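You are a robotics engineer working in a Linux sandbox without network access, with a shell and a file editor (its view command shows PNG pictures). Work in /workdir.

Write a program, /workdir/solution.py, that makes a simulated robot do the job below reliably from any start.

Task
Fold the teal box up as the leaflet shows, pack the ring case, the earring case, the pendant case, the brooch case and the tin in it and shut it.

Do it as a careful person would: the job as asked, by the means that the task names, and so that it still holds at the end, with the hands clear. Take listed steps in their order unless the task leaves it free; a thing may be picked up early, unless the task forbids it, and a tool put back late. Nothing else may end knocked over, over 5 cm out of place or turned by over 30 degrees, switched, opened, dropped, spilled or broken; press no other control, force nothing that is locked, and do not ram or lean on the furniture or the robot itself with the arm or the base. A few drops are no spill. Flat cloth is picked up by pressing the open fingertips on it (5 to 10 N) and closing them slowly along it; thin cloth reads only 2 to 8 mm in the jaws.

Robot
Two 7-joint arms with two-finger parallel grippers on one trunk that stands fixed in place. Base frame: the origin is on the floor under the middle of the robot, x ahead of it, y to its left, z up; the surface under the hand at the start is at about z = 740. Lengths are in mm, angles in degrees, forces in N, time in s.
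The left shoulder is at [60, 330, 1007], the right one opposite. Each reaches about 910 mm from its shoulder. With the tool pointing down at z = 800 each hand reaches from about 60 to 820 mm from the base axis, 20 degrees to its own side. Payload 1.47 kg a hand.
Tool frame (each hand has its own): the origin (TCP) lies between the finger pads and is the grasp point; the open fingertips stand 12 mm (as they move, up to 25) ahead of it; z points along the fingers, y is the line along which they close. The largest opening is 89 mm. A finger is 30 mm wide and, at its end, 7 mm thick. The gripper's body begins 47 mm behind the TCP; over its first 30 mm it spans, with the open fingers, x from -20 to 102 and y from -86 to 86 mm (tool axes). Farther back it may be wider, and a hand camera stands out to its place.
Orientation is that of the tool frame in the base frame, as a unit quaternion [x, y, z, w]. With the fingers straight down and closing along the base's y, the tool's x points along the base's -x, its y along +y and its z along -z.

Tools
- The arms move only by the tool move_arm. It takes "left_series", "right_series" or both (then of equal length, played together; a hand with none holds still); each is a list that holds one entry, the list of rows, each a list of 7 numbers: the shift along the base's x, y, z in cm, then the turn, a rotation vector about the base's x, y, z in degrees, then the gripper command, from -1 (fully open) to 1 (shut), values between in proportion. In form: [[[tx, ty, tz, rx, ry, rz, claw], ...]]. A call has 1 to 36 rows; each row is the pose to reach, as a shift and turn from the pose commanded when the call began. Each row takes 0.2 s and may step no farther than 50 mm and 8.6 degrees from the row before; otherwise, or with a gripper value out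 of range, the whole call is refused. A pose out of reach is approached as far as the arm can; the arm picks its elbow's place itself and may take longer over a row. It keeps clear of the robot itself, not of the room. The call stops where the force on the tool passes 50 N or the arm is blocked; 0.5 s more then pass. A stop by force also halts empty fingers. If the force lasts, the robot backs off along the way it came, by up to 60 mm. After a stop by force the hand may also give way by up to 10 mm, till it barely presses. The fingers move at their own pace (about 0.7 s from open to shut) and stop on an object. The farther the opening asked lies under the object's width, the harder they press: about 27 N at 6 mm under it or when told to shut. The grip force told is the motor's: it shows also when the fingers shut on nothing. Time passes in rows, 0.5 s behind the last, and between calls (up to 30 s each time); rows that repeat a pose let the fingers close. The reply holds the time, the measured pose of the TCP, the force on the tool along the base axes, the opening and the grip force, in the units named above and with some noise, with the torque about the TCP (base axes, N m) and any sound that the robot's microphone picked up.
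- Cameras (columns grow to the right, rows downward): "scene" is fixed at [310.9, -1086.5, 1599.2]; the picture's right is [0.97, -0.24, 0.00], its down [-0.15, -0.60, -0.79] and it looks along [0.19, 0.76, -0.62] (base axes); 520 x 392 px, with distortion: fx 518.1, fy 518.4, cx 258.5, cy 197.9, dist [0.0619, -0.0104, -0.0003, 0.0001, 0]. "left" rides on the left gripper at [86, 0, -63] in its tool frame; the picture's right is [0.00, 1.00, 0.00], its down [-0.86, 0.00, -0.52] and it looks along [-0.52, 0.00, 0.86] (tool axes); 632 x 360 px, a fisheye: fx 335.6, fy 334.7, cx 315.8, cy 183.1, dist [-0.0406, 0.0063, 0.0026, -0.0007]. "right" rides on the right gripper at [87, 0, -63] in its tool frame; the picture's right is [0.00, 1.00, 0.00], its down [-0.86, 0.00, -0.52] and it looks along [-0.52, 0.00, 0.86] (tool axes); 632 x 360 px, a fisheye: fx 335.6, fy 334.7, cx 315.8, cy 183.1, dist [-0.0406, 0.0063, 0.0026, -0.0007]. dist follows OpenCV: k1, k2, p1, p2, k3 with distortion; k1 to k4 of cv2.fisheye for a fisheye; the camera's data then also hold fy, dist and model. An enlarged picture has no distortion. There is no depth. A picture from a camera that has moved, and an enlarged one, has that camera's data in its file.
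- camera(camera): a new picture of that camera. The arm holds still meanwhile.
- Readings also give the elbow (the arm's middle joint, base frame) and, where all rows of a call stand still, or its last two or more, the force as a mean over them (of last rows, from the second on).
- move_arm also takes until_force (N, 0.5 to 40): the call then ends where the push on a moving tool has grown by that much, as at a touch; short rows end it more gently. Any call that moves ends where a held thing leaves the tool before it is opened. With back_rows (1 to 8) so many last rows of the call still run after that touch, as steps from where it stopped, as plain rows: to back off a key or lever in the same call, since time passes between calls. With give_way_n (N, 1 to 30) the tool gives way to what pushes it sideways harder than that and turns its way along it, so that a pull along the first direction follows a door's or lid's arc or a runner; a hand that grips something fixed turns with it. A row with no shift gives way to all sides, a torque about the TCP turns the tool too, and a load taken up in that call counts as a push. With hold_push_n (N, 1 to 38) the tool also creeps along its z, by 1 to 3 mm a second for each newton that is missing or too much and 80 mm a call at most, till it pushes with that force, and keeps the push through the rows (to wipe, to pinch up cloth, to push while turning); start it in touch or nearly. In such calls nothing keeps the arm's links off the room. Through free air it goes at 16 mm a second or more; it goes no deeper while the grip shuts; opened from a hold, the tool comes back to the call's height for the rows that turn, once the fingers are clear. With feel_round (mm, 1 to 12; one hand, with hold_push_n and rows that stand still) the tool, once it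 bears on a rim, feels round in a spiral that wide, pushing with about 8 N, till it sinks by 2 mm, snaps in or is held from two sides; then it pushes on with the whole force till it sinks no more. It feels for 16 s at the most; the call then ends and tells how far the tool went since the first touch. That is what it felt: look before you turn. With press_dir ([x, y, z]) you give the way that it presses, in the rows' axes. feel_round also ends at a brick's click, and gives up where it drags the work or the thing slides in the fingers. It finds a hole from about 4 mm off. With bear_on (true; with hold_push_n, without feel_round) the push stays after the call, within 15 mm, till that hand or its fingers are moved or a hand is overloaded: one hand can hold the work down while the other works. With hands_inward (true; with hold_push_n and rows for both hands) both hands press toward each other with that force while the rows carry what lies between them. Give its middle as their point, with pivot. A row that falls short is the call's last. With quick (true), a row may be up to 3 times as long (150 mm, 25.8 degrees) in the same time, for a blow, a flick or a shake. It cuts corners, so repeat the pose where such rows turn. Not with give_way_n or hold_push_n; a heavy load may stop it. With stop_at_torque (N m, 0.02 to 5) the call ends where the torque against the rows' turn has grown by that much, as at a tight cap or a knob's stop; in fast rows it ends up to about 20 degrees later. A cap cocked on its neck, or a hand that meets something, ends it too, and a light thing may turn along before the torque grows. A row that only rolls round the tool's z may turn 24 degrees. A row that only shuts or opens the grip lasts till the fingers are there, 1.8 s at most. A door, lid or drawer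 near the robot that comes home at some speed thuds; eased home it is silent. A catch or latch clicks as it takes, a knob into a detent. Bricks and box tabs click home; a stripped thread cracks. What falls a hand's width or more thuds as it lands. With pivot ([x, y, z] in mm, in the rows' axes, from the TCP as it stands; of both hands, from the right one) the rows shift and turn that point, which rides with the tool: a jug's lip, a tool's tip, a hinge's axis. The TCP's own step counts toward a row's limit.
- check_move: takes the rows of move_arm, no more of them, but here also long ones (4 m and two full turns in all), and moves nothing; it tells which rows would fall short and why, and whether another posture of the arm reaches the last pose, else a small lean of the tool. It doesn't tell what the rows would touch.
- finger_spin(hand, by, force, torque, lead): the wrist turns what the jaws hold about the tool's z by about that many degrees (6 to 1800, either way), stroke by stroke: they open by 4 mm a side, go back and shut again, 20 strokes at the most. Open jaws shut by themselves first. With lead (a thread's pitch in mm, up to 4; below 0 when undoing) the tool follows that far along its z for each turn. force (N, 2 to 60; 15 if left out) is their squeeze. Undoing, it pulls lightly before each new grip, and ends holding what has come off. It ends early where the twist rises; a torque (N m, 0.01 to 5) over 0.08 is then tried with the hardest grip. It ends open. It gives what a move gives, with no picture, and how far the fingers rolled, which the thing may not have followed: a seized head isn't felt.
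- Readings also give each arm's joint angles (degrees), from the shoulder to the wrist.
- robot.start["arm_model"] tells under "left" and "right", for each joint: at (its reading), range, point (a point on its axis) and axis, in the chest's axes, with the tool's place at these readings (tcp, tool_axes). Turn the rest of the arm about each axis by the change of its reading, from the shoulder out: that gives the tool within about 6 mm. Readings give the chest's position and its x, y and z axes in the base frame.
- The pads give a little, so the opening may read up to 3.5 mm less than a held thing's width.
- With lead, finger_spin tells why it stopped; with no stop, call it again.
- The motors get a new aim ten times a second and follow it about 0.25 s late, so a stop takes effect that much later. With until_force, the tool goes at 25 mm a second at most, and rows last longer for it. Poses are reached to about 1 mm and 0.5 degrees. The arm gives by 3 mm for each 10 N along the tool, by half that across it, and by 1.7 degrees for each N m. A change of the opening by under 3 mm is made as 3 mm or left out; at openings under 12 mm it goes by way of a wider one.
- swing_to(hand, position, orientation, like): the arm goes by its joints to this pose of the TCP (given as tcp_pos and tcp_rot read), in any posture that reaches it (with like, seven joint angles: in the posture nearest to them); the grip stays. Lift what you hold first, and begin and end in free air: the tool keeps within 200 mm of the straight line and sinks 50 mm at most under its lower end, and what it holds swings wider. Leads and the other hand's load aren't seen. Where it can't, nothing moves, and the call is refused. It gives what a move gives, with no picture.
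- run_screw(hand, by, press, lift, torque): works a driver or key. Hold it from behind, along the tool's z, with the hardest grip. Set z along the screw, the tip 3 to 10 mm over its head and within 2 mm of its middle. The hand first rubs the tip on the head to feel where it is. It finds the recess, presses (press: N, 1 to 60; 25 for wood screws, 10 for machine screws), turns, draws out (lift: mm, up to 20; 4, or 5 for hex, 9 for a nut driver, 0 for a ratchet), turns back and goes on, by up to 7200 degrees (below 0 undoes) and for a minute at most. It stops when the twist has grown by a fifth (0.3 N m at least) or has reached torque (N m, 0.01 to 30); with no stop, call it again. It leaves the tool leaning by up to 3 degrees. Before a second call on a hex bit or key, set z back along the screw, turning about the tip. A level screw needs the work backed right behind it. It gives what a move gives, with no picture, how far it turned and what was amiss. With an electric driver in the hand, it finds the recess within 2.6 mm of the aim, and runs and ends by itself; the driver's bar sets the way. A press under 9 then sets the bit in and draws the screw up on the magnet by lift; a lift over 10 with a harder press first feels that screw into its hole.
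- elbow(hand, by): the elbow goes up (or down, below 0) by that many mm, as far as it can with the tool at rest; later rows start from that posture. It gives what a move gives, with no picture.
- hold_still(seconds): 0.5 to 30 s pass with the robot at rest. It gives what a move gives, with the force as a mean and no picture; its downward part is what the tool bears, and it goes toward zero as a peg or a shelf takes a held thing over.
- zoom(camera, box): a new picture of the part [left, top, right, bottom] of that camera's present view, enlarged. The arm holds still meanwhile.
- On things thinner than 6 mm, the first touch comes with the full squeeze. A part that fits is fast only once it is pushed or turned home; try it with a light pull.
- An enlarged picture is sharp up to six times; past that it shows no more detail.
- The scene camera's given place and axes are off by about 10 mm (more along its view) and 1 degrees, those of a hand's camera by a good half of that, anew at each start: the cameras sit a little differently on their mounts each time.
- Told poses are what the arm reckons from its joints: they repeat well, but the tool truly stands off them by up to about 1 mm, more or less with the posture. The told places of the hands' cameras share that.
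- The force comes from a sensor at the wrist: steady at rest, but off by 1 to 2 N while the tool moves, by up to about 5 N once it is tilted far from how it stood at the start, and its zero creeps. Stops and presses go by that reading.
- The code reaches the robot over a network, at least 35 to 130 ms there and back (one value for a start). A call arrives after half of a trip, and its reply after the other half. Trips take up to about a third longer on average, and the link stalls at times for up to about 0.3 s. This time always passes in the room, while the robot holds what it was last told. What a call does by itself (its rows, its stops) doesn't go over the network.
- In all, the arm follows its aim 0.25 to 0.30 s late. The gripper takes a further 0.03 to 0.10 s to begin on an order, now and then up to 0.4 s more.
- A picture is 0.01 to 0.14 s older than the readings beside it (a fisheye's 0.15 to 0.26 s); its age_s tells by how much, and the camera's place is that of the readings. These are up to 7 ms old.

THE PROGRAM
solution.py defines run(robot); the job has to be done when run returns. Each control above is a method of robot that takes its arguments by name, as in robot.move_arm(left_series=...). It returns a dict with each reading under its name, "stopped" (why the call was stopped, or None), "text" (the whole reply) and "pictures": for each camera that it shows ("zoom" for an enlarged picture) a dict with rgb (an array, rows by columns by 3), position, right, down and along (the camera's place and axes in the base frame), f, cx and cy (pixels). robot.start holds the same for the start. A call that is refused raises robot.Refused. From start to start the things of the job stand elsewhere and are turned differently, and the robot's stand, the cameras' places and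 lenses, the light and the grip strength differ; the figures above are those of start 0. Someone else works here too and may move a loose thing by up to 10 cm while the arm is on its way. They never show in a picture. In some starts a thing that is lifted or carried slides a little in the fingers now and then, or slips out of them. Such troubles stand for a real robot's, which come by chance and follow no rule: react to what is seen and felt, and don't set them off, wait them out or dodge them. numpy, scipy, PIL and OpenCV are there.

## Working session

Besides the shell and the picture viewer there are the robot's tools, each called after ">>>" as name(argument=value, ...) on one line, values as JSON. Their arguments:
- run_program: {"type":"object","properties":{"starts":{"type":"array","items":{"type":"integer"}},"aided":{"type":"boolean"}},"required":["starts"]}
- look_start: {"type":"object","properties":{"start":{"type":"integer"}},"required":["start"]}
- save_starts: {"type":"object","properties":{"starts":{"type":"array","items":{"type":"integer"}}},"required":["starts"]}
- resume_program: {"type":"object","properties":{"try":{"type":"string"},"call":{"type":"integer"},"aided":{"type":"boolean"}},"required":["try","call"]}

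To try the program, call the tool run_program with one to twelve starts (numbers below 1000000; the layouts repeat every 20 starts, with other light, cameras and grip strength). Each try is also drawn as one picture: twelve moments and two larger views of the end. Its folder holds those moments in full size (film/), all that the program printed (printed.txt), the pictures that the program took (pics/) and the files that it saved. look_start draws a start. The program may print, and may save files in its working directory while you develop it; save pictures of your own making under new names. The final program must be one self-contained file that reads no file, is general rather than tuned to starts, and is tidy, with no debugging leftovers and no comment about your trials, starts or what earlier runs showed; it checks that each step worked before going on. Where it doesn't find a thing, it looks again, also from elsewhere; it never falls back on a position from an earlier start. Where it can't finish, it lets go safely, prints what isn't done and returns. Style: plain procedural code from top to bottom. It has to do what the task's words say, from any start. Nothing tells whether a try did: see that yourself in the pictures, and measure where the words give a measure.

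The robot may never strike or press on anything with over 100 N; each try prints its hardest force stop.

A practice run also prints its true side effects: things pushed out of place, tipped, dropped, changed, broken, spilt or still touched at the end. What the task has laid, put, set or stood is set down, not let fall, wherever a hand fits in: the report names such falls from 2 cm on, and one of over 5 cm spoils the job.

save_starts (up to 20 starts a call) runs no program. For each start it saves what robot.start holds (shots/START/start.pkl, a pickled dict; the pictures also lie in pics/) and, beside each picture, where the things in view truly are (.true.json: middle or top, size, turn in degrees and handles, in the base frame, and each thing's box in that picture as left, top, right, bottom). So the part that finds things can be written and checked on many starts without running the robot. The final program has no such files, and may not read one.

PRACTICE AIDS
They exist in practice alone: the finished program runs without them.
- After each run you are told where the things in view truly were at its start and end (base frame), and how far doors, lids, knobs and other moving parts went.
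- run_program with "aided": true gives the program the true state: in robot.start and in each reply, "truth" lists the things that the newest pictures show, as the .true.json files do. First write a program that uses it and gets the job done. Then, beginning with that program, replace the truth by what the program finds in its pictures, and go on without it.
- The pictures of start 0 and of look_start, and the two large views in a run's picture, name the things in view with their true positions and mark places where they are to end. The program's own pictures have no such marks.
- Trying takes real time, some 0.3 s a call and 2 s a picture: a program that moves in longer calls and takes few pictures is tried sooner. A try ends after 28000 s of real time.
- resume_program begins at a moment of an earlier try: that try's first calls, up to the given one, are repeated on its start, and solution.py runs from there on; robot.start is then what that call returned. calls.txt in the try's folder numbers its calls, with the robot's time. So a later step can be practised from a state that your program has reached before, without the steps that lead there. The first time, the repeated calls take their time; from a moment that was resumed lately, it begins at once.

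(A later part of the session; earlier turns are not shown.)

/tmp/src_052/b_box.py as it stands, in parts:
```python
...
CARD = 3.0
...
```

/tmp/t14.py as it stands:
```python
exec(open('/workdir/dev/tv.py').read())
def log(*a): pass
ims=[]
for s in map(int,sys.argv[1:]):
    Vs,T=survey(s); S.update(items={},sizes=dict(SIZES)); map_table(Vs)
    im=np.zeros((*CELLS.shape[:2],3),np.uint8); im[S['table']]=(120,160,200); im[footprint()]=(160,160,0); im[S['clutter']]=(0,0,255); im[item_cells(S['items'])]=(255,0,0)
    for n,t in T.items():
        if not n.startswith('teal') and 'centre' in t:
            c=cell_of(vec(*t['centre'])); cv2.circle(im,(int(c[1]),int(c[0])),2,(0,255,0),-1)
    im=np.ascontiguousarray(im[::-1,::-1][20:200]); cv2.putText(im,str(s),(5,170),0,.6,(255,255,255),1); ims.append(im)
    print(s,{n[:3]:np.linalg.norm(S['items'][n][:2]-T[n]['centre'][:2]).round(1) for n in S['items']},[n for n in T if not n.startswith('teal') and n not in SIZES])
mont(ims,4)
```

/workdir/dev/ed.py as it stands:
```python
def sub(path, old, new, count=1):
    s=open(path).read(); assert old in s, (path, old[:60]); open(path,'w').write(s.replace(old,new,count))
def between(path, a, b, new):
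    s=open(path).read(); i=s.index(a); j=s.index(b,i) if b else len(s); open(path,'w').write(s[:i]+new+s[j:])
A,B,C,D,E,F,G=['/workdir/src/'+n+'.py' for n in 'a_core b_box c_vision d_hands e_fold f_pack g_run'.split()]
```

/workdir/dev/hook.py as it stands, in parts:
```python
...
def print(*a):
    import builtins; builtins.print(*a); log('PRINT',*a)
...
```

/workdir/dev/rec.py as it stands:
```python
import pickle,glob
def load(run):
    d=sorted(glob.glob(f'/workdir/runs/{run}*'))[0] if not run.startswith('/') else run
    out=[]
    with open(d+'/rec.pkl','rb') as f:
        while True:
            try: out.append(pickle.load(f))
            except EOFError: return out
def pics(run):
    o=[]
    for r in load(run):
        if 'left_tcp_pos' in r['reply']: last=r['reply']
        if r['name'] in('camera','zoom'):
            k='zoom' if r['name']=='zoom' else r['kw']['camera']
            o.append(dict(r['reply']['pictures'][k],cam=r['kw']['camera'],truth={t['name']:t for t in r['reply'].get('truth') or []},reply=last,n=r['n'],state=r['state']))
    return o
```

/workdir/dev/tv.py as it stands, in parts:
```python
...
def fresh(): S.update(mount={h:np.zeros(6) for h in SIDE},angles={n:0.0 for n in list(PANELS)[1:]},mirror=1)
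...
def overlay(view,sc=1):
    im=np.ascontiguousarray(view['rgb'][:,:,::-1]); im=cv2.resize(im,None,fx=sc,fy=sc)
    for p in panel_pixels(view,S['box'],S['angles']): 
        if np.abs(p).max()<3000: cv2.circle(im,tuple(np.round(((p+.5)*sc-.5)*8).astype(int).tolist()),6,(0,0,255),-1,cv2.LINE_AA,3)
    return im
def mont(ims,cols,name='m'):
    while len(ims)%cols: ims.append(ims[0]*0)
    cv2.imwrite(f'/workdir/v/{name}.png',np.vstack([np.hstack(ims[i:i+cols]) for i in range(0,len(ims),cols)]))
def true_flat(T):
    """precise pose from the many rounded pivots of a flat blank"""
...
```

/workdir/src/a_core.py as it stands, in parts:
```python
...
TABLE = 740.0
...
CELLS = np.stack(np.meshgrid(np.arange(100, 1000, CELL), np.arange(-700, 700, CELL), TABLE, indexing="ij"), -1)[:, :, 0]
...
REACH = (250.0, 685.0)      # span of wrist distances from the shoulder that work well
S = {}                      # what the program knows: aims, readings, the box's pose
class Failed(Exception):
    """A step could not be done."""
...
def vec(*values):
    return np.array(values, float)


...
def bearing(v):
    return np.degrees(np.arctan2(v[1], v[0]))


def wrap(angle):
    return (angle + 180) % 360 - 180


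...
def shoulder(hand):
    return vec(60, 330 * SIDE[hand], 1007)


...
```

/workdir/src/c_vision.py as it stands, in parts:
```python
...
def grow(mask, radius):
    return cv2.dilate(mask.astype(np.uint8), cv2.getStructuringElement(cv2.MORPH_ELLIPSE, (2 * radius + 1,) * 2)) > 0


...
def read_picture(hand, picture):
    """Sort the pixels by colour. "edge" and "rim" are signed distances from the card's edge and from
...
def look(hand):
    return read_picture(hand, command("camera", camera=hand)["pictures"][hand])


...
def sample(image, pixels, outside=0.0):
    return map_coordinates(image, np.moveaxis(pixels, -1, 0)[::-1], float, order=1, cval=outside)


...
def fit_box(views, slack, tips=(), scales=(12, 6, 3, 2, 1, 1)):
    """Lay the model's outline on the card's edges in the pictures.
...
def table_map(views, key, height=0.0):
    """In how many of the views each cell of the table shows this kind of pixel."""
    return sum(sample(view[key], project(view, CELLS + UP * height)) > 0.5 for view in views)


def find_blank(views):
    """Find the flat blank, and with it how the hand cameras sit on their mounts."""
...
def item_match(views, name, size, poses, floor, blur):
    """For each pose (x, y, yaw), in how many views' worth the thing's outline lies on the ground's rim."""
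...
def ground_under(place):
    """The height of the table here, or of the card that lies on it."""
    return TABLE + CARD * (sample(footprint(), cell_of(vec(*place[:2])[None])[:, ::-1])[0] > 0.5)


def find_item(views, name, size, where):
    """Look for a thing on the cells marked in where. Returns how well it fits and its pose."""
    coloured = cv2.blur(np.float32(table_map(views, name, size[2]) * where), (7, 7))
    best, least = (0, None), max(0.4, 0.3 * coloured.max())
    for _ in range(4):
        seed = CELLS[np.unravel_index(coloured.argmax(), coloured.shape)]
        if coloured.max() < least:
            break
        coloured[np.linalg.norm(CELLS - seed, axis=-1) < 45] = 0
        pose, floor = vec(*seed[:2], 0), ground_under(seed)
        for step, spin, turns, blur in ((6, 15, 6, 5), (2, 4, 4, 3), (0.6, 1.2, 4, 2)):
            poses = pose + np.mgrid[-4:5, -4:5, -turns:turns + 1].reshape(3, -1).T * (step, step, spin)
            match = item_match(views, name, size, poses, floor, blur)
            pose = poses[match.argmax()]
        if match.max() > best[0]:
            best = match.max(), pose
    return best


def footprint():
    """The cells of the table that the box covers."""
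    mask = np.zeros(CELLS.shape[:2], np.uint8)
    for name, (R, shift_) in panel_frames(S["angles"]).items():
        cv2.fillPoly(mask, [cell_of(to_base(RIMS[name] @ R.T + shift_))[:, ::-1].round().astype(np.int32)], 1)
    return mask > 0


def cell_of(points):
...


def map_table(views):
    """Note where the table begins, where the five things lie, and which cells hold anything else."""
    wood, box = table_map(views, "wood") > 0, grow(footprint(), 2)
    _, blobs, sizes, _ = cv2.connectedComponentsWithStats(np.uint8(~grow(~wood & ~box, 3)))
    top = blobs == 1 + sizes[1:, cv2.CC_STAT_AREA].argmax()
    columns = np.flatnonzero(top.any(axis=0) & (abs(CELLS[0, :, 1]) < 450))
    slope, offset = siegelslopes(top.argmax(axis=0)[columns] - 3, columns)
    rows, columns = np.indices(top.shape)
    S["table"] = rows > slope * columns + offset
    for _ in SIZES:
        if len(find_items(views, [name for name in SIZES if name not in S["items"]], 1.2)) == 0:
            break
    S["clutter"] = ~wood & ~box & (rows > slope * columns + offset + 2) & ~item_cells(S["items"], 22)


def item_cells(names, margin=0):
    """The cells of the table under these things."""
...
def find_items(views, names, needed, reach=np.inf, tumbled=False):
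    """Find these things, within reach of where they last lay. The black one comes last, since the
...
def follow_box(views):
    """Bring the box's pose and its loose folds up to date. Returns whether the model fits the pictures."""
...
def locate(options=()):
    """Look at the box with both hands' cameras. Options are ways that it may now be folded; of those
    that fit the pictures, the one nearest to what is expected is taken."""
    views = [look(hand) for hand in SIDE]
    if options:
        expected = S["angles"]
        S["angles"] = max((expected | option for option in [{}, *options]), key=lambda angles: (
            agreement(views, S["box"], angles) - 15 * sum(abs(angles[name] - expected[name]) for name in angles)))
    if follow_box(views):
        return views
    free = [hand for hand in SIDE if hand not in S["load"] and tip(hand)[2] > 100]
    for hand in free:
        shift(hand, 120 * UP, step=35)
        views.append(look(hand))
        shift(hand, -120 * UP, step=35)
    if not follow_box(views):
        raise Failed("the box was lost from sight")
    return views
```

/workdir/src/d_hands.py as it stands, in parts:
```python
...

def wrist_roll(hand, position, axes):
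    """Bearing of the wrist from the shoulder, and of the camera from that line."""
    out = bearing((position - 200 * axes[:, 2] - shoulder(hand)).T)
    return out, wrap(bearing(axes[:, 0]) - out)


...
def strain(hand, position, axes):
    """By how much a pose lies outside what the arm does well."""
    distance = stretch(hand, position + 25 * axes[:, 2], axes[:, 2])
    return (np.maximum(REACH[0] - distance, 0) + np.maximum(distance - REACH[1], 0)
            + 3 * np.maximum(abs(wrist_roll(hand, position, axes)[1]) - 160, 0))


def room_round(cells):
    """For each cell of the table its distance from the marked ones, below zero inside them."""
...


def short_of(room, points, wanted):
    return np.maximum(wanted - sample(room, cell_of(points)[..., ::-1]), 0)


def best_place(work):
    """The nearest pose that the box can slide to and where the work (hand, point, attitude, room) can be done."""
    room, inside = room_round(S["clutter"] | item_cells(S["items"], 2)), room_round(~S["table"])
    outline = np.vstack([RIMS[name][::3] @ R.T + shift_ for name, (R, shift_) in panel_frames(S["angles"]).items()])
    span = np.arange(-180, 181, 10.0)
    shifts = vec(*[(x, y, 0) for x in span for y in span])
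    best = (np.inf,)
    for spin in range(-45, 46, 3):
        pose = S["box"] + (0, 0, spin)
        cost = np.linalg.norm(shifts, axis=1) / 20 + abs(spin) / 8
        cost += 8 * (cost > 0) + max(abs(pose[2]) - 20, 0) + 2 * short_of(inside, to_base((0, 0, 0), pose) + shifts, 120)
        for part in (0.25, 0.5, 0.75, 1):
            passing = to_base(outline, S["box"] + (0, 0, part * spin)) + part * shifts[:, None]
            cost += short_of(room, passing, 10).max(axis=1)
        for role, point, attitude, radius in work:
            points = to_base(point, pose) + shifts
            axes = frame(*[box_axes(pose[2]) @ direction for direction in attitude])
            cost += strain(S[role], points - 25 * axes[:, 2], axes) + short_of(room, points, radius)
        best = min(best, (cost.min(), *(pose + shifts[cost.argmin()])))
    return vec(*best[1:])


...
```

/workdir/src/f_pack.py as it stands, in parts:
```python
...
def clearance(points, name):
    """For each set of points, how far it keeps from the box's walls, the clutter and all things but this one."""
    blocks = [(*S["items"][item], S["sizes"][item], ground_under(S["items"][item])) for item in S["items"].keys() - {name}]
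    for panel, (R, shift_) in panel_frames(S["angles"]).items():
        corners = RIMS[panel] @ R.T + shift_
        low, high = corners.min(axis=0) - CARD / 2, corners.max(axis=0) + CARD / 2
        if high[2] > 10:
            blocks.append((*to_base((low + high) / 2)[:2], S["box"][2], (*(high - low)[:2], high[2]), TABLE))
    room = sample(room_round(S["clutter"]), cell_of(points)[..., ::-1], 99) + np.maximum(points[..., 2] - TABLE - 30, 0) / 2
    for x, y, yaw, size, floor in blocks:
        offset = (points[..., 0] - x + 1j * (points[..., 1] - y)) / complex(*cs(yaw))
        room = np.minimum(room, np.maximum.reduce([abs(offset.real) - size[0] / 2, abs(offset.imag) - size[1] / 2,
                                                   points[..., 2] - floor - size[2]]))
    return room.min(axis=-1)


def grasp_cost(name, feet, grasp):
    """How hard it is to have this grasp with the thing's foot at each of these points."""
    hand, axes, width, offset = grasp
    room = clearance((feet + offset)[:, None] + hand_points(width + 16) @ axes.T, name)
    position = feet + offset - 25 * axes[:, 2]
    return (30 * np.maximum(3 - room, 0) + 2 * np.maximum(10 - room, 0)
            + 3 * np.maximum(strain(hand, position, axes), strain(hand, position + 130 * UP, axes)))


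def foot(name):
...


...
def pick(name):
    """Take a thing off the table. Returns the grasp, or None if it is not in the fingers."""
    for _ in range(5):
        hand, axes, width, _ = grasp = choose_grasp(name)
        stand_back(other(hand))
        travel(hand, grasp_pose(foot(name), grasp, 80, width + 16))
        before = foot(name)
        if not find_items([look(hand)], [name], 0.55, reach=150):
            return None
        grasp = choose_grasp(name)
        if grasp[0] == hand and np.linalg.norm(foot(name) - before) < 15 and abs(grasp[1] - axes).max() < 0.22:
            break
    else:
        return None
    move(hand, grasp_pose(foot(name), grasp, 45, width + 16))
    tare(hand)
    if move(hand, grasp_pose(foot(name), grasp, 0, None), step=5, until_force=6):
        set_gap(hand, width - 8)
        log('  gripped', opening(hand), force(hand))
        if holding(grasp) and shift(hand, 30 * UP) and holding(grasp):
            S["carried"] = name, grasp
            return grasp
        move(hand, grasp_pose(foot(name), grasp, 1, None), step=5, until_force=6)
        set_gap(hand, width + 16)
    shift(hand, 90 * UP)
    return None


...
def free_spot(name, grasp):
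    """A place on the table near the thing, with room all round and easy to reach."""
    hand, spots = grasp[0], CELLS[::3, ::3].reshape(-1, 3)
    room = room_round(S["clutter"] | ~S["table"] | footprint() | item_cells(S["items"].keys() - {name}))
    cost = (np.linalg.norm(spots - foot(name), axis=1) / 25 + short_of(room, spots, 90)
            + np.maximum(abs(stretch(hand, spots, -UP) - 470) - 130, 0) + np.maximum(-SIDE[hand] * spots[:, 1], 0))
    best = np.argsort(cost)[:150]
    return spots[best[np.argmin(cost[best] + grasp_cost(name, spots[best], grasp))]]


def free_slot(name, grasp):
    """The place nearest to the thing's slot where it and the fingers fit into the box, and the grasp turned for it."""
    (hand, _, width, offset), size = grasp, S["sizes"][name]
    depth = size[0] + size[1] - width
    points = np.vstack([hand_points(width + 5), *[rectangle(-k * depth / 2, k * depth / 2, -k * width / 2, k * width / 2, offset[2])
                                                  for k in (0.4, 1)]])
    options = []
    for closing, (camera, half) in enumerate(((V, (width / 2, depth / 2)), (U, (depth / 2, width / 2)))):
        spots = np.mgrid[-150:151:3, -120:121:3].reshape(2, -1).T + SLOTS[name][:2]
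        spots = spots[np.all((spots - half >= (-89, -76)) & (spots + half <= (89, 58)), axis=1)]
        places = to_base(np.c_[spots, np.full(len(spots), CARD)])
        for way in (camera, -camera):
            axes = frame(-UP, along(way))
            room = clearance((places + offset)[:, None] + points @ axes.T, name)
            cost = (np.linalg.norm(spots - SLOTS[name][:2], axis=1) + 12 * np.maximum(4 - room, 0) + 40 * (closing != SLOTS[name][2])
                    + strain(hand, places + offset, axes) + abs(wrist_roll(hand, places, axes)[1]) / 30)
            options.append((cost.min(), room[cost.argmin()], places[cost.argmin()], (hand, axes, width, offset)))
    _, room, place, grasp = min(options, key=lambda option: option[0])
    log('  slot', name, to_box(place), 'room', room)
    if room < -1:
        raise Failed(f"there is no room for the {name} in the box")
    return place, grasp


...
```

View /workdir/v/m2.png

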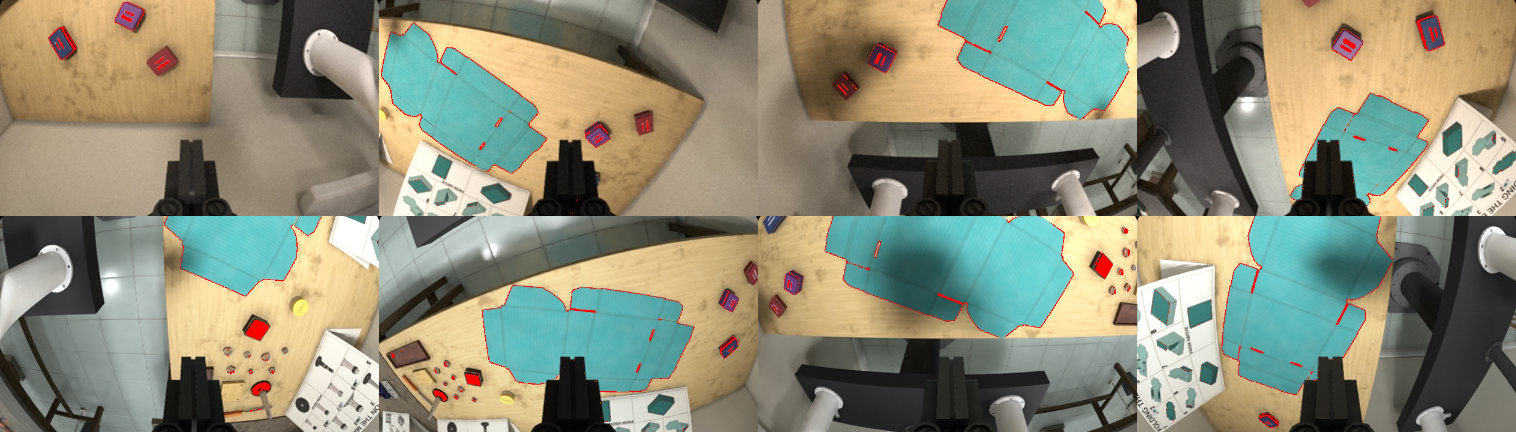

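```bash
cd /workdir; python3 - <<'E'
exec(open('/workdir/dev/ed.py').read())
between(C,'def find_item(views','def footprint','''def find_item(views, name, size, where):
    """Look for a thing on the cells marked in where. Returns in how many views' worth its outline and
    its colour are seen, and its pose."""
    coloured = cv2.blur(np.float32(table_map(views, name, size[2]) * where), (7, 7))
    seeds, best = coloured.copy(), (0, None)
    for _ in range(4):
        seed = CELLS[np.unravel_index(seeds.argmax(), seeds.shape)]
        if seeds.max() < 0.3:
            break
        seeds[np.linalg.norm(CELLS - seed, axis=-1) < 45] = 0
        pose, floor = vec(*seed[:2], 0), ground_under(seed)
        for step, spin, turns, blur in ((6, 15, 6, 5), (2, 4, 4, 3), (0.6, 1.2, 4, 2)):
            poses = pose + np.mgrid[-4:5, -4:5, -turns:turns + 1].reshape(3, -1).T * (step, step, spin)
            match = item_match(views, name, size, poses, floor, blur)
            pose = poses[match.argmax()]
        score = min(match.max(), 2.5 * on_map(coloured, pose))
        if score > best[0]:
            best = score, pose
    return best


''')
sub(C,'''    return TABLE + CARD * (sample(footprint(), cell_of(vec(*place[:2])[None])[:, ::-1])[0] > 0.5)''','''    return TABLE + CARD * (on_map(footprint(), place) > 0.5)''')
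sub(C,'''def map_table(views):''','''def on_map(cells, points, outside=0.0):
    """What a map of the table holds at these points."""
    return sample(cells, cell_of(np.asarray(points)[None])[..., ::-1], outside)[0]


def map_table(views):''')
sub(C,'''    S["clutter"] = ~wood & ~box & (rows > slope * columns + offset + 2) & ~item_cells(S["items"], 22)''',
'''    strange = ~wood & ~box & (rows > slope * columns + offset + 2)
    blobs = cv2.connectedComponents(np.uint8(strange))[1]
    shadows = np.isin(blobs, blobs[item_cells(S["items"])]) & item_cells(S["items"], 50)
    S["clutter"] = strange & ~shadows & ~item_cells(S["items"], 22)''')
sub(D,'''sample(room, cell_of(points)[..., ::-1]), 0)''','''on_map(room, points), 0)''')
sub(F,'''sample(room_round(S["clutter"]), cell_of(points)[..., ::-1], 99)''','''on_map(room_round(S["clutter"]), points, 99)''')
E
sed -i 's/def log(\*a): pass/LG=[]\ndef log(*a): LG.append(a)/; s/    print(s,{n\[:3\].*/    print(s,{n[:3]:float(np.linalg.norm(S["items"][n][:2]-T[n]["centre"][:2]).round(1)) for n in S["items"]},[float(a[2]) for a in LG[-5:]])/' /tmp/t14.py; time python3 /tmp/t14.py 0 1 2 3 4 5 6 7 8 9 10 11 12 13 14 15 16 17 18 19
```

```text
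0 {'rin': 0.0, 'ear': 1.6, 'pen': 1.2, 'tin': 0.8, 'bro': 1.1} [4.85, 3.59, 3.9, 5.07, 3.55]
1 {'rin': 1.4, 'ear': 1.9, 'pen': 2.3, 'tin': 2.4, 'bro': 1.5} [3.73, 4.38, 3.27, 5.39, 4.69]
2 {'rin': 1.9, 'ear': 1.4, 'pen': 3.2, 'tin': 3.1, 'bro': 3.6} [4.93, 4.94, 4.39, 3.23, 2.73]
3 {'rin': 1.8, 'ear': 1.5, 'pen': 1.2, 'tin': 1.4, 'bro': 1.2} [5.32, 6.06, 4.05, 4.7, 4.42]
4 {'rin': 2.6, 'ear': 1.9, 'pen': 3.1, 'tin': 2.4, 'bro': 3.6} [4.28, 5.87, 5.46, 3.53, 3.75]
5 {'rin': 0.7, 'ear': 0.2, 'pen': 2.5, 'tin': 1.6, 'bro': 2.0} [5.27, 5.7, 3.91, 3.16, 3.25]
6 {'rin': 0.4, 'ear': 1.3, 'pen': 1.7, 'tin': 1.8, 'bro': 2.2} [5.18, 3.62, 3.94, 4.37, 4.86]
7 {'rin': 1.9, 'ear': 1.6, 'pen': 3.0, 'tin': 2.4, 'bro': 2.2} [3.6, 5.29, 4.72, 3.71, 5.33]
8 {'rin': 1.0, 'ear': 2.3, 'pen': 0.4, 'tin': 1.7, 'bro': 1.5} [5.48, 4.66, 4.17, 5.12, 5.22]
9 {'rin': 2.6, 'ear': 2.2, 'pen': 2.6, 'tin': 1.9, 'bro': 1.5} [3.91, 5.6, 4.3, 5.21, 6.17]
10 {'rin': 0.4, 'ear': 1.0, 'pen': 1.9, 'tin': 0.6, 'bro': 0.7} [4.98, 5.22, 4.81, 4.08, 4.21]
11 {'rin': 4.7, 'ear': 3.9, 'pen': 4.8, 'tin': 2.3, 'bro': 4.0} [3.92, 4.25, 4.88, 5.67, 5.6]
12 {'rin': 1.2, 'ear': 2.7, 'pen': 0.4, 'tin': 0.6, 'bro': 0.7} [4.9, 2.81, 5.16, 5.27, 5.39]
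13 {'rin': 3.2, 'ear': 3.8, 'pen': 2.4, 'tin': 1.4, 'bro': 1.7} [3.95, 5.73, 4.97, 4.24, 3.89]
14 {'rin': 2.4, 'ear': 1.5, 'pen': 3.6, 'tin': 1.7, 'bro': 1.6} [3.59, 3.47, 3.47, 3.91, 5.4]
15 {'rin': 0.7, 'ear': 1.0, 'pen': 1.7, 'tin': 2.0, 'bro': 1.0} [5.3, 5.78, 4.44, 2.56, 4.21]
16 {'rin': 0.6, 'ear': 0.7, 'pen': 0.6, 'tin': 1.1, 'bro': 1.5} [4.5, 4.52, 3.79, 5.36, 5.91]
17 {'rin': 1.8, 'ear': 0.6, 'pen': 2.8, 'tin': 1.2, 'bro': 1.2} [4.28, 3.23, 3.81, 3.72, 5.41]
18 {'rin': 1.5, 'ear': 3.3, 'pen': 2.9, 'tin': 2.3, 'bro': 2.8} [5.57, 3.97, 4.09, 4.76, 3.96]
19 {'rin': 0.9, 'ear': 0.8, 'pen': 1.3, 'tin': 1.5, 'bro': 1.3} [3.45, 5.28, 4.49, 5.41, 4.33]
real	0m32.438s
user	0m34.846s
sys	0m1.153s
```

View /workdir/v/m.png

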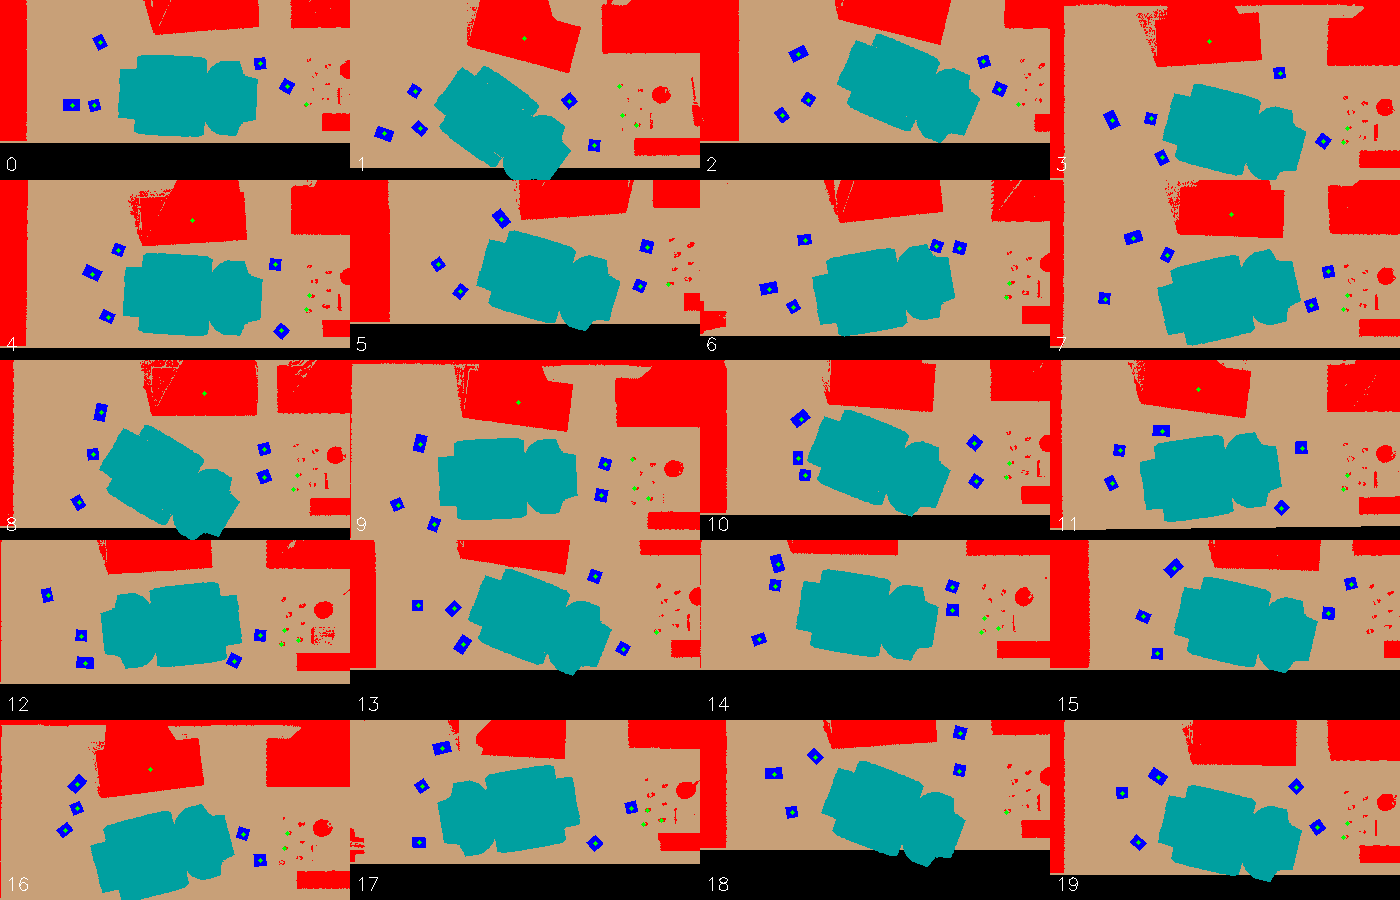

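```bash
cd /workdir; python3 - <<'E'
exec(open('/workdir/dev/ed.py').read())
sub(D,'''    return (np.maximum(REACH[0] - distance, 0) + np.maximum(distance - REACH[1], 0)
            + 3 * np.maximum(abs(wrist_roll(hand, position, axes)[1]) - 160, 0))''','''    return np.maximum(REACH[0] - distance, 0) + np.maximum(distance - REACH[1], 0)''')
sub(D,'''def wrist_roll(hand, position, axes):
    """Bearing of the wrist from the shoulder, and of the camera from that line."""
    out = bearing((position - 200 * axes[:, 2] - shoulder(hand)).T)
    return out, wrap(bearing(axes[:, 0]) - out)
''','''def wrist_roll(hand, position, axes):
    """How far the camera is turned from the line from the shoulder to the wrist."""
    return abs(wrap(bearing(axes[:, 0]) - bearing((position - 200 * axes[:, 2] - shoulder(hand)).T)))
''')
sub(D,'''            cost += strain(S[role], points - 25 * axes[:, 2], axes) + short_of(room, points, radius)''','''            cost += strain(S[role], points - 25 * axes[:, 2], axes) + short_of(room, points, radius)
            cost += 3 * np.maximum(wrist_roll(S[role], points, axes) - 160, 0)''')
sub(F,'''abs(wrist_roll(hand, places, axes)[1]) / 30)''','''wrist_roll(hand, places, axes) / 30)''')
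sub(F,'''    return (30 * np.maximum(3 - room, 0) + 2 * np.maximum(10 - room, 0)
''','''    return (30 * np.maximum(3 - room, 0) + 2 * np.maximum(10 - room, 0) + wrist_roll(hand, position, axes) / 40
''')
sub(F,'''    cost = (np.linalg.norm(spots - foot(name), axis=1) / 25 + short_of(room, spots, 90)
''','''    cost = (np.linalg.norm(spots - foot(name), axis=1) / 25 + short_of(room, spots, 90)
            + short_of(room_round(S["clutter"]), spots, 135)
''')
sub(F,'''        if not find_items([look(hand)], [name], 0.55, reach=150):
            return None
''','''        views = [look(hand)]
        if not find_items(views, [name], 0.55, reach=150):
            return None
        S["clutter"] &= grow(table_map(views, "wood") == 0, 1)
''')
sub(C,'''    if not follow_box(views):
        raise Failed("the box was lost from sight")''','''    if not follow_box(views) and len(free) == 2:
        raise Failed("the box was lost from sight")''')
E
rm /tmp/map2_*; (python3 /tmp/t10.py 0 1 2 3 4 5 6 7 8 9 > /tmp/a.txt &  python3 /tmp/t10.py 10 11 12 13 14 15 16 17 18 19 > /tmp/b.txt; wait); cat /tmp/a.txt /tmp/b.txt; dev/B
```

```text
0 [535.  15.  -3.] [535.  15.  -3.] [535.  15. -12.] 
     rin c3 | ear c33 L14 w42>98mm c1/3 | pen c3 | bro c3 | tin c2 slot[0. 3.] r4 s0 4s
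1 [452. 142. -36.] [422. 162.  -6.] [432. 182.  -6.] 
     rin c3 | ear c3 | pen c5 | bro c4 | tin c3 slot[-3.  3.] r4 s4 3s
2 [587. -75. -23.] [487. -15. -17.] [487. -15. -17.] 
     rin c3 | ear c3 | pen c3 | bro c3 | tin c2 slot[0. 3.] r4 s0 3s
3 [399.  26. -15.] [409.  26.  -9.] [409.  36.   3.] 
     rin c3 | ear c31 | pen c4 | bro c3 | tin c3 slot[-0.  3.] r4 s0 4s
4 [460.  -4.  -3.] [460.  -4.  -3.] [460.  -4.  -3.] 
     rin c3 | ear c3 | pen c5 | bro c3 | tin c2 slot[0. 3.] r4 s0 3s
5 [531. -30. -16.] [491. -10. -16.] [491. -10. -16.] 
     rin c3 | ear c6 | pen c41 L28 w70>143mm c1/6 | bro c3 | tin c2 slot[-0.  3.] r4 s0 4s
6 [469.  31.  10.] [469.  61.  10.] [469.  61.  10.] 
     rin c3 | ear c3 | pen c3 | bro c3 | tin c3 slot[0. 3.] r4 s0 3s
7 [437.  48.  13.] [457.  38.  13.] [457.  58.  13.] 
     rin c2 | ear c7 | pen c3 | bro c3 | tin c2 slot[0. 3.] r4 s0 3s
8 [458.  77. -31.] [458.  77. -10.] [448.  87. -16.] 
     rin c3 | ear c3 | pen c3 | bro c3 | tin c3 slot[-0.  3.] r4 s0 3s
9 [441. 136.   3.] [441. 136.  -3.] [441. 166.  -3.] 
     rin c3 | ear c36 L14 w42>143mm c4/5 | pen c2 | bro c3 | tin c3 slot[0. 3.] r4 s1 4s
10 [528.  46. -22.] [498.  -4. -16.] [458.  36. -19.] 
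     rin c3 | ear c3 | pen c3 | bro c3 | tin c2 slot[0. 3.] r4 s0 3s
11 [443. 123.   8.] [473.  63.  17.] [473.  93.  -4.] 
     rin c2 | ear c3 | pen c7 | bro c2 | tin c4 slot[0. 3.] r4 s0 3s
12 [579. -55.   6.] [539. -25.   9.] [529. -45.  -9.] 
     rin c2 | ear c3 | pen c3 | bro c4 | tin c3 slot[0. 3.] r4 s0 3s
13 [611.   2. -22.] [541. -18.  14.] [521.  42.  14.] 
     rin c2 | ear c6 | pen c3 | bro c33 L14 w50>140mm c0/3 | tin c2 slot[0. 3.] r4 s0 3s
14 [625.  96.  -9.] [555. 106.  -9.] [525.  86.  -9.] 
     rin c33 L14 w46>86mm c0/2 | ear c3 | pen c38 L28 w46>173mm c0/3 | bro c3 | tin c11 slot[-3.  3.] r4 s0 4s
15 [590. -18. -13.] [520.  22.  -7.] [520.  22.  -7.] 
     rin c3 | ear c3 | pen c41 L28 w46>157mm c1/4 | bro c2 | tin c33 L14 w47>113mm c1/2 slot[-0.  3.] r4 s0 4s
16 [371. 114.  14.] [421. 114.  -7.] [431. 144. -13.] 
     rin c3 | ear c5 | pen c3 | bro c2 | tin c3 slot[0. 3.] r4 s0 3s
17 [562.  -4.   9.] [522. -34.   9.] [522. -34.   6.] 
     rin c3 | ear c2 | pen c75 L42 w70>154mm c0/3 | bro c3 | tin c2 slot[0. 3.] r4 s0 3s
18 [564. -14. -21.] [524.  46. -15.] [524.  46. -15.] 
     rin c3 | ear c36 L14 w55>121mm c1/3 | pen c3 | bro c42 L42 w50>241mm c1/4 | tin c3 slot[0. 3.] r4 s0 4s
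19 [476.  44. -13.] [476.  44. -13.] [476.  44. -16.] 
     rin c2 | ear c3 | pen c5 | bro c3 | tin c3 slot[0. 3.] r4 s0 3s
```

>>> run_program(starts=[1,4], aided=true)

```text
start 1: the program ran to its end; ended at 112 s after 71 calls; force stops 0; side effects: none; picture: runs/053_start1/film.png
truly, at the start (base frame, mm): teal box middle [453.0, 142.0, 741.0], turned 144.0 degrees; ring case middle [555.0, 439.0, 756.0], turned -121.0 degrees; teal box inside top [452.0, 141.0, 743.0], turned 144.0 degrees; earring case middle [405.0, 417.0, 753.0], turned -133.0 degrees; pendant case middle [384.0, 560.0, 753.0], turned 70.0 degrees; brooch case middle [514.0, -178.0, 754.0], turned 130.0 degrees; tin middle [336.0, -277.0, 752.0], turned 109.0 degrees; teal box left back ear middle [494.0, -22.0, 741.0], turned to 0.0 degrees (shut 90.0, open 0.0); teal box back wall middle [387.0, 53.0, 741.0], turned to -0.0 degrees (shut 90.0, open 0.0); teal box left side middle [558.0, 65.0, 741.0], turned to 0.0 degrees (shut 90.0, open 0.0); teal box left lid wing middle [419.0, -106.0, 741.0], turned to 0.0 degrees (shut 90.0, open 0.0); teal box lid middle [325.0, -32.0, 741.0], turned to -0.0 degrees (shut 90.0, open 0.0); teal box left front ear middle [621.0, 152.0, 741.0], turned to -0.0 degrees (shut 90.0, open 0.0); teal box right back ear middle [284.0, 132.0, 741.0], turned to 0.0 degrees (shut 90.0, open 0.0); teal box lid flap middle [265.0, -114.0, 741.0], turned to 0.0 degrees (shut 90.0, open 0.0); leaflet middle [767.0, 0.0, 873.0], turned -105.0 degrees
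truly, at the end (base frame, mm): teal box middle [453.0, 142.0, 741.0], turned 144.0 degrees; ring case middle [555.0, 439.0, 756.0], turned -121.0 degrees; teal box inside top [452.0, 141.0, 743.0], turned 144.0 degrees; earring case middle [405.0, 417.0, 753.0], turned -133.0 degrees; pendant case middle [384.0, 560.0, 753.0], turned 70.0 degrees; brooch case middle [514.0, -178.0, 754.0], turned 130.0 degrees; tin middle [336.0, -277.0, 752.0], turned 109.0 degrees; teal box front wall middle [518.0, 231.0, 741.0], turned to -0.0 degrees (shut 90.0, open 0.0); teal box wall top middle [537.0, 258.0, 741.0], turned to -0.0 degrees (shut 90.0, open 0.0); teal box inner wall middle [556.0, 283.0, 741.0], turned to -0.0 degrees (shut 90.0, open 0.0); teal box right front ear middle [411.0, 306.0, 741.0], turned to -0.0 degrees (shut 90.0, open 0.0); plain band middle [457.0, -390.0, 745.0], turned -162.0 degrees; filigree ring middle [400.0, -375.0, 745.0], turned -3.0 degrees; filigree ring middle [515.0, -400.0, 745.0], turned -70.0 degrees; teal box right side middle [347.0, 219.0, 741.0], turned to 0.0 degrees (shut 90.0, open 0.0); filigree ring middle [573.0, -380.0, 745.0], turned -95.0 degrees
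truly, parts that move: teal box left back ear turns from 90 (shut) to 0 (open) degrees: 0 at the start, 0 to 0 on the way, 0 at the end; teal box back wall turns from 90 (shut) to 0 (open) degrees: -0 at the start, -0 to -0 on the way, -0 at the end; teal box left side turns from 90 (shut) to 0 (open) degrees: 0 at the start, 0 to 0 on the way, 0 at the end; teal box left lid wing turns from 90 (shut) to 0 (open) degrees: 0 at the start, 0 to 0 on the way, 0 at the end; teal box lid turns from 90 (shut) to 0 (open) degrees: -0 at the start, -0 to -0 on the way, -0 at the end; teal box left front ear turns from 90 (shut) to 0 (open) degrees: -0 at the start, -0 to -0 on the way, -0 at the end; teal box right back ear turns from 90 (shut) to 0 (open) degrees: 0 at the start, 0 to 0 on the way, 0 at the end; teal box lid flap turns from 90 (shut) to 0 (open) degrees: 0 at the start, 0 to 0 on the way, 0 at the end
Stopped: the teal box was not found. Not done: finding the box, the sides, the ears, the front wall, the back wall, the wings and the flap, packing, shutting.

start 4: the program ran to its end; ended at 387 s after 250 calls; force stops 1, the hardest at 50 N; side effects: none; picture: runs/053_start4/film.png
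truly, at the start (base frame, mm): teal box middle [460.0, -3.0, 741.0], turned 177.0 degrees; ring case middle [637.0, 226.0, 756.0], turned -110.0 degrees; teal box inside top [460.0, -5.0, 743.0], turned 177.0 degrees; earring case middle [371.0, 267.0, 753.0], turned 66.0 degrees; pendant case middle [543.0, 330.0, 753.0], turned 66.0 degrees; brooch case middle [317.0, -428.0, 754.0], turned -131.0 degrees; tin middle [581.0, -401.0, 752.0], turned -26.0 degrees; teal box left lid wing middle [568.0, -229.0, 741.0], turned to 0.0 degrees (shut 90.0, open 0.0); teal box lid flap middle [443.0, -320.0, 741.0], turned to 0.0 degrees (shut 90.0, open 0.0); teal box lid middle [449.0, -219.0, 741.0], turned to 0.0 degrees (shut 90.0, open 0.0); teal box left back ear middle [585.0, -117.0, 741.0], turned to 0.0 degrees (shut 90.0, open 0.0); teal box back wall middle [454.0, -114.0, 741.0], turned to -0.0 degrees (shut 90.0, open 0.0); teal box right front ear middle [335.0, 111.0, 741.0], turned to -0.0 degrees (shut 90.0, open 0.0); filigree ring middle [573.0, -530.0, 745.0], turned -95.0 degrees; teal box wall top middle [467.0, 140.0, 741.0], turned to -0.0 degrees (shut 90.0, open 0.0); leaflet middle [756.0, -72.0, 873.0], turned -86.0 degrees
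truly, at the end (base frame, mm): teal box middle [465.0, 9.0, 741.0], turned -180.0 degrees; ring case middle [637.0, 226.0, 756.0], turned -110.0 degrees; teal box inside top [465.0, 8.0, 743.0], turned -180.0 degrees; earring case middle [371.0, 267.0, 753.0], turned 66.0 degrees; pendant case middle [543.0, 330.0, 753.0], turned 66.0 degrees; brooch case middle [317.0, -428.0, 754.0], turned -131.0 degrees; tin middle [581.0, -401.0, 752.0], turned -26.0 degrees; teal box inner wall middle [464.0, 102.0, 806.0], turned to 71.7 degrees (shut 90.0, open 0.0); teal box wall top middle [464.0, 128.0, 790.0], turned to 31.2 degrees (shut 90.0, open 0.0); teal box left front ear middle [538.0, 91.0, 773.0], turned to 83.8 degrees (shut 90.0, open 0.0); teal box front wall middle [464.0, 109.0, 764.0], turned to 51.2 degrees (shut 90.0, open 0.0); teal box right back ear middle [389.0, -76.0, 774.0], turned to 76.6 degrees (shut 90.0, open 0.0); teal box left back ear middle [540.0, -76.0, 773.0], turned to 75.2 degrees (shut 90.0, open 0.0); teal box right front ear middle [388.0, 91.0, 774.0], turned to 82.1 degrees (shut 90.0, open 0.0); teal box left side middle [568.0, 10.0, 771.0], turned to 85.7 degrees (shut 90.0, open 0.0); teal box back wall middle [465.0, -101.0, 742.0], turned to 0.0 degrees (shut 90.0, open 0.0)
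truly, parts that move: teal box left lid wing turns from 90 (shut) to 0 (open) degrees: 0 at the start, 0 to 0 on the way, 0 at the end; teal box lid flap turns from 90 (shut) to 0 (open) degrees: 0 at the start, 0 to 0 on the way, 0 at the end; teal box lid turns from 90 (shut) to 0 (open) degrees: 0 at the start, 0 to 0 on the way, -0 at the end; teal box left back ear turns from 90 (shut) to 0 (open) degrees: 0 at the start, -28.3 to 146.3 on the way, 75.2 at the end; teal box back wall turns from 90 (shut) to 0 (open) degrees: -0 at the start, -0 to -0 on the way, 0 at the end; teal box right front ear turns from 90 (shut) to 0 (open) degrees: -0 at the start, -26.4 to 148.4 on the way, 82.1 at the end; teal box wall top turns from 90 (shut) to 0 (open) degrees: -0 at the start, -0.1 to 55.6 on the way, 31.2 at the end; teal box right lid wing turns from 90 (shut) to 0 (open) degrees: 0 at the start, 0 to 0 on the way, 0 at the end
Stopped: the arm ran into something. Not done: the front wall, the back wall, the wings and the flap, packing, shutting.
```

```bash
cd /workdir; dev/L 053 220; cat > /tmp/t16.py <<'E'
exec(open('/workdir/dev/tv.py').read())
P=pics(sys.argv[1]); fresh(); Vs=[read_picture(p['cam'],p) for p in P[:8]]; T={}
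for p in P[:8]: T.update(p['truth'])
ok=find_blank(Vs); print(ok,S['box'],true_flat(T),fit_box(Vs,{},scales=(1,)),S['mount'])
mont([cv2.resize(overlay(v),None,fx=.6,fy=.6) for v in Vs],4)
E
python3 /tmp/t16.py 053_start1
```

```text
=== 053_start1
MARK give_up  call 69 t 105.4 [10, -10, 0, 119, 0, 71, 100] [9, -10, 0, 119, 0, 71, 100]
PRINT Stopped: the teal box was not found. Not done: finding the box, the sides, the ears, the front wall, the back wall, the wings and the flap, packing, shutting.
MARK end call 71 t 111.5 [10, -10, 0, 118, 0, 73, 100] [9, -10, 0, 118, 0, 72, 100]
=== 053_start4
    item ring case 4.4 [639.2 224.6 -20.6] (46, 46, 32)
    item earring case 6.0 [372.  268.6  65.2] (55, 42, 26)
    item pendant case 5.5 [546.  329.4  65.6] (70, 46, 26)
    item tin 3.6 [ 580.  -404.    72.8] (47, 47, 24)
    item brooch case 3.7 [ 313.4 -428.6  -41. ] (50, 50, 28)
      err ring case [ 2.2 -1.4] -0.6 z 756.0 tilt 0 box [163.3 240.2]
      err earring case [1.  1.6] -0.8 z 753.0 tilt 0 box [-104.7  265.4]
      err pendant case [ 3.  -0.6] -0.4 z 753.0 tilt 0 box [ 63.3 338.5]
      err tin [-1. -3.] 8.8 z 752.0 tilt 0 box [ 144.3 -389. ]
      err brooch case [-3.6 -0.6] 0.0 z 754.0 tilt 0 box [-117.7 -431.5]
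    share 1.0
  LOC 29 [460.1  -4.4  -3.5] err [ 0.1 -1.3 -0.7] 
MARK fold_sides  call 29 t 39.0 [16, 0, 9, 127, 0, 54, 89] [14, -4, 10, 130, 1, 54, 95]
MARK slide_box  call 29 t 39.0 [16, 0, 9, 127, 0, 54, 89] [14, -4, 10, 130, 1, 54, 95]
MARK fold_side far call 29 t 39.0 [16, 0, 9, 127, 0, 54, 89] [14, -4, 10, 130, 1, 54, 95]
    share 0.9
  LOC 33 [459.3  -4.8  -3.3] err [-0.6 -1.7 -0.5] 
    share 0.8
  LOC 43 [462.4  -4.6  -3.3] err [ 0.6 -2.  -0.4] 
  carry 38 9.8 3.2 [147.8  39.7  38.3]
  carry 60 4.4 3.3 [140.9  34.6  38.6]
  over 147 137.8 [4.1 0.1 4.8]
  over 150 139.6 [3.4 0.7 6.4]
  over 153 141.1 [3.2 0.8 8.1]
  over 156 143.4 [ 3.   0.9 10.1]
  over 159 145.1 [ 3.2  1.  10.7]
  over 162 146.8 [ 1.4  1.9 13.8]
    share 0.7
  LOC 79 [459.8  -2.8  -1.6] err [-1.1 -1.3 -0.8] fs=85/83 fbe=-11/0
MARK fold_side near call 79 t 113.2 [28, 0, -4, 126, 0, 54, 89] [14, 17, 19, 138, 28, 18, 99]
    share 0.8
  LOC 87 [460.6  -2.3  -1.2] err [-0.2 -0.7 -0.5] fs=85/82 ffe=-11/0 fbe=-11/0
    share 0.8
  LOC 97 [459.2  -2.2  -1.2] err [-1.7 -0.6 -0.4] fs=85/83 ffe=-11/0
  carry 38 11.6 3.9 [-148.4  -37.9   35.1]
  carry 60 7.2 3.6 [-141.   -34.8   36.9]
  over 147 140.0 [-5.3  0.3  4.4]
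  over 150 142.9 [-5.7 -0.4  6.2]
  over 153 144.8 [-5.9 -0.9  8.2]
  over 156 147.5 [-7.1 -1.4  9.6]
    share 0.6
  LOC 132 [461.8  -3.7  -0.3] err [-0.6 -1.3 -0.6] fs=85/84 ffe=-11/0 ns=83/82 nfe=-10/0 nbe=-10/0
MARK fold_ears  call 132 t 188.7 [16, 21, 14, 130, 25, 21, 95] [31, -3, -6, 130, -1, 53, 94]
MARK fold_ear far back call 132 t 188.7 [16, 21, 14, 130, 25, 21, 95] [31, -3, -6, 130, -1, 53, 94]
  ear [-0.4 -0.7  0. ]
    share 0.7
  LOC 142 [462.   -2.2  -0.3] err [ 0.4  0.2 -0.6] fs=81/81 ffe=-11/0 fbe=75/78 ns=83/81 nfe=-10/0
MARK fold_ear near back call 142 t 210.1 [17, 21, 14, 130, 25, 21, 95] [14, -2, 10, 129, 0, 54, 92]
  ear [ 0.3 -0.4  0.3]
    share 0.8
  LOC 152 [461.5  -2.   -0.3] err [-0.1  0.4 -0.6] fs=81/80 ffe=-11/0 fbe=75/78 ns=79/77 nfe=-10/0 nbe=77/78
MARK fold_ear far front call 152 t 231.7 [17, 21, 14, 130, 25, 21, 95] [26, -2, -2, 129, 0, 54, 92]
    share 0.8
  LOC 160 [460.5  -4.1   0. ] err [-0.9 -1.7 -0.3] fs=81/79 ffe=-11/0 fbe=75/78 ns=79/75 nbe=77/78
    share 0.7
  LOC 170 [462.3  -2.9   0.2] err [-0.1 -1.9 -0.2] fs=81/80 fbe=75/78 ns=79/76 nbe=77/81
  ear [-0.4  0.1  0.3]
    share 0.7
  LOC 180 [462.8  -0.8   0.3] err [ 0.5 -2.  -0.3] fs=86/86 ffe=77/78 fbe=75/78 ns=79/76 nbe=77/82
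MARK fold_ear near front call 180 t 279.4 [23, -2, 2, 128, 0, 54, 93] [28, 20, 5, 131, 33, 22, 93]
  ear [0.3 0.4 0.1]
    share 0.8
  LOC 190 [464.6  -0.3  -0.2] err [ 0.4 -2.  -0.2] fs=86/86 ffe=77/79 fbe=75/78 ns=84/82 nfe=77/78 nbe=77/82
MARK fold_front_wall  call 190 t 304.6 [27, -2, -2, 128, 0, 54, 93] [28, 20, 5, 131, 33, 21, 93]
  carry 38 15.8 4.1 [ 41.5 199.3  38.3]
  carry 60 19.1 8.4 [ 41.4 192.9  42.1]
front up [-0.7  0.1  2.8]
      T  fw=86 wt=15 iw=51 fs=80 ffe=89 fbe=75 ns=78 nbe=77 (array([-0.4,  1.1]), np.float64(-0.4), 0)
roll 40 80 [40.7 67.2 81.5] 58.1 [-0.6 -0.7  3.3]
      T  fw=89 wt=16 iw=61 fs=80 ffe=89 fbe=75 ns=78 nbe=77 (array([-0.4,  1.1]), np.float64(-0.4), 0)
roll 39 68 [40.4 67.3 69.6] 58.1 [-0.5 -0.9  2.9]
      T  fw=87 wt=16 iw=76 fs=80 ffe=89 fbe=75 ns=78 nbe=77 (array([-0.4,  1.3]), np.float64(-0.4), 0)
roll 40 57 [40.7 66.3 62.1] 58.5 [-2.1 -1.9  8.4]
      T  fw=88 wt=11 iw=88 fs=80 ffe=89 fbe=75 ns=79 nbe=77 (array([-0.4,  1.3]), np.float64(-0.4), 0)
roll 43 49 [40.4 64.6 55.2] 54.0 [-3.  -3.  10.9]
      T  fw=89 wt=9 iw=97 fs=80 ffe=90 fbe=75 ns=80 nbe=77 (array([-0.4,  1.3]), np.float64(-0.4), 0)
roll 46 41 [40.5 62.2 48.4] 44.8 [-3.1 -3.2 12.2]
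      T  fw=90 wt=12 iw=103 fs=81 ffe=90 fbe=75 ns=81 nbe=77 (array([-0.4,  1.3]), np.float64(-0.4), 0)
roll 51 34 [41.2 64.4 44.2] 40.0 [-5.4 -1.4 18.4]
      T  fw=90 wt=14 iw=109 fs=82 ffe=90 fbe=75 ns=82 nbe=77 (array([-0.4,  1.5]), np.float64(-0.4), 0)
roll 57 28 [41.5 66.1 41.5] 35.9 [-7.6 -0.8 22.4]
      T  fw=90 wt=16 iw=113 fs=83 ffe=90 fbe=75 ns=83 nbe=77 (array([-0.4,  1.5]), np.float64(-0.4), 0)
roll 64 22 [41.7 68.6 35.8] 31.4 [-7.7 -1.3 24.2]
      T  fw=90 wt=25 iw=115 fs=84 ffe=90 fbe=75 ns=84 nbe=77 (array([-0.4,  1.5]), np.float64(-0.4), 0)
roll 70 15 [41.9 72.5 28.1] 23.7 [-7.3 -1.2 25.5]
      T  fw=90 wt=40 iw=116 fs=86 ffe=90 fbe=75 ns=86 nbe=77 (array([-0.4,  1.7]), np.float64(-0.6), 0)
roll 73 8 [42.2 77.4 11.2] 13.3 [-1.4  0.6 13.6]
      T  fw=90 wt=54 iw=121 fs=87 ffe=90 fbe=75 ns=87 nbe=77 (array([-0.4,  1.7]), np.float64(-0.6), 0)
sink [41.2 77.7  9. ] 13.3 [ 1.3 -0.3  3.8]
sink [40.9 77.8  6.8] 12.9 [ 0.2 -0.6  3.9]
sink [40.8 77.8  6.6] 12.9 [-0.3 -0.4  5.1]
   call 238 t 367.0 stopped in row 3 (left hand): the held thing left the tool;  []
sink [40.7 78.6  4.3] 13.3 [ 1.1  2.4 -0.1]
sink [40.8 78.6  4.3] 13.3 [-2.2  3.2  4. ]
sink [40.8 78.6  4.2] 13.3 [-0.9  3.9  5.1]
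sink [40.9 78.6  4.1] 13.3 [-1.   4.1  8. ]
sink [40.9 78.5  4. ] 13.3 [-1.8  4.6 10.1]
MARK lock_front  call 246 t 376.3 [24, 26, 5, 119, -4, 35, 32] [29, 20, 5, 132, 33, 20, 94]
   call 247 t 379.0 stopped in row 11 (right hand): the force on the tool passed []
MARK give_up  call 247 t 379.0 [102, 52, -77, 138, -66, -24, 118] [29, 20, 5, 132, 32, 20, 94]
PRINT Stopped: the arm ran into something. Not done: the front wall, the back wall, the wings and the flap, packing, shutting.
MARK end call 250 t 386.7 [108, 10, -78, 140, -74, 11, 104] [31, 5, 1, 130, 22, 35, 105]
False [365.72  32.81 -37.33] [452.56 142.06 -36.23] 0.42424242424242425 {'left': array([ 5.91,  5.05, -1.47,  0.67, -0.25, -0.07]), 'right': array([-2.14,  7.05,  3.64,  0.17,  0.03, -0.68])}
```

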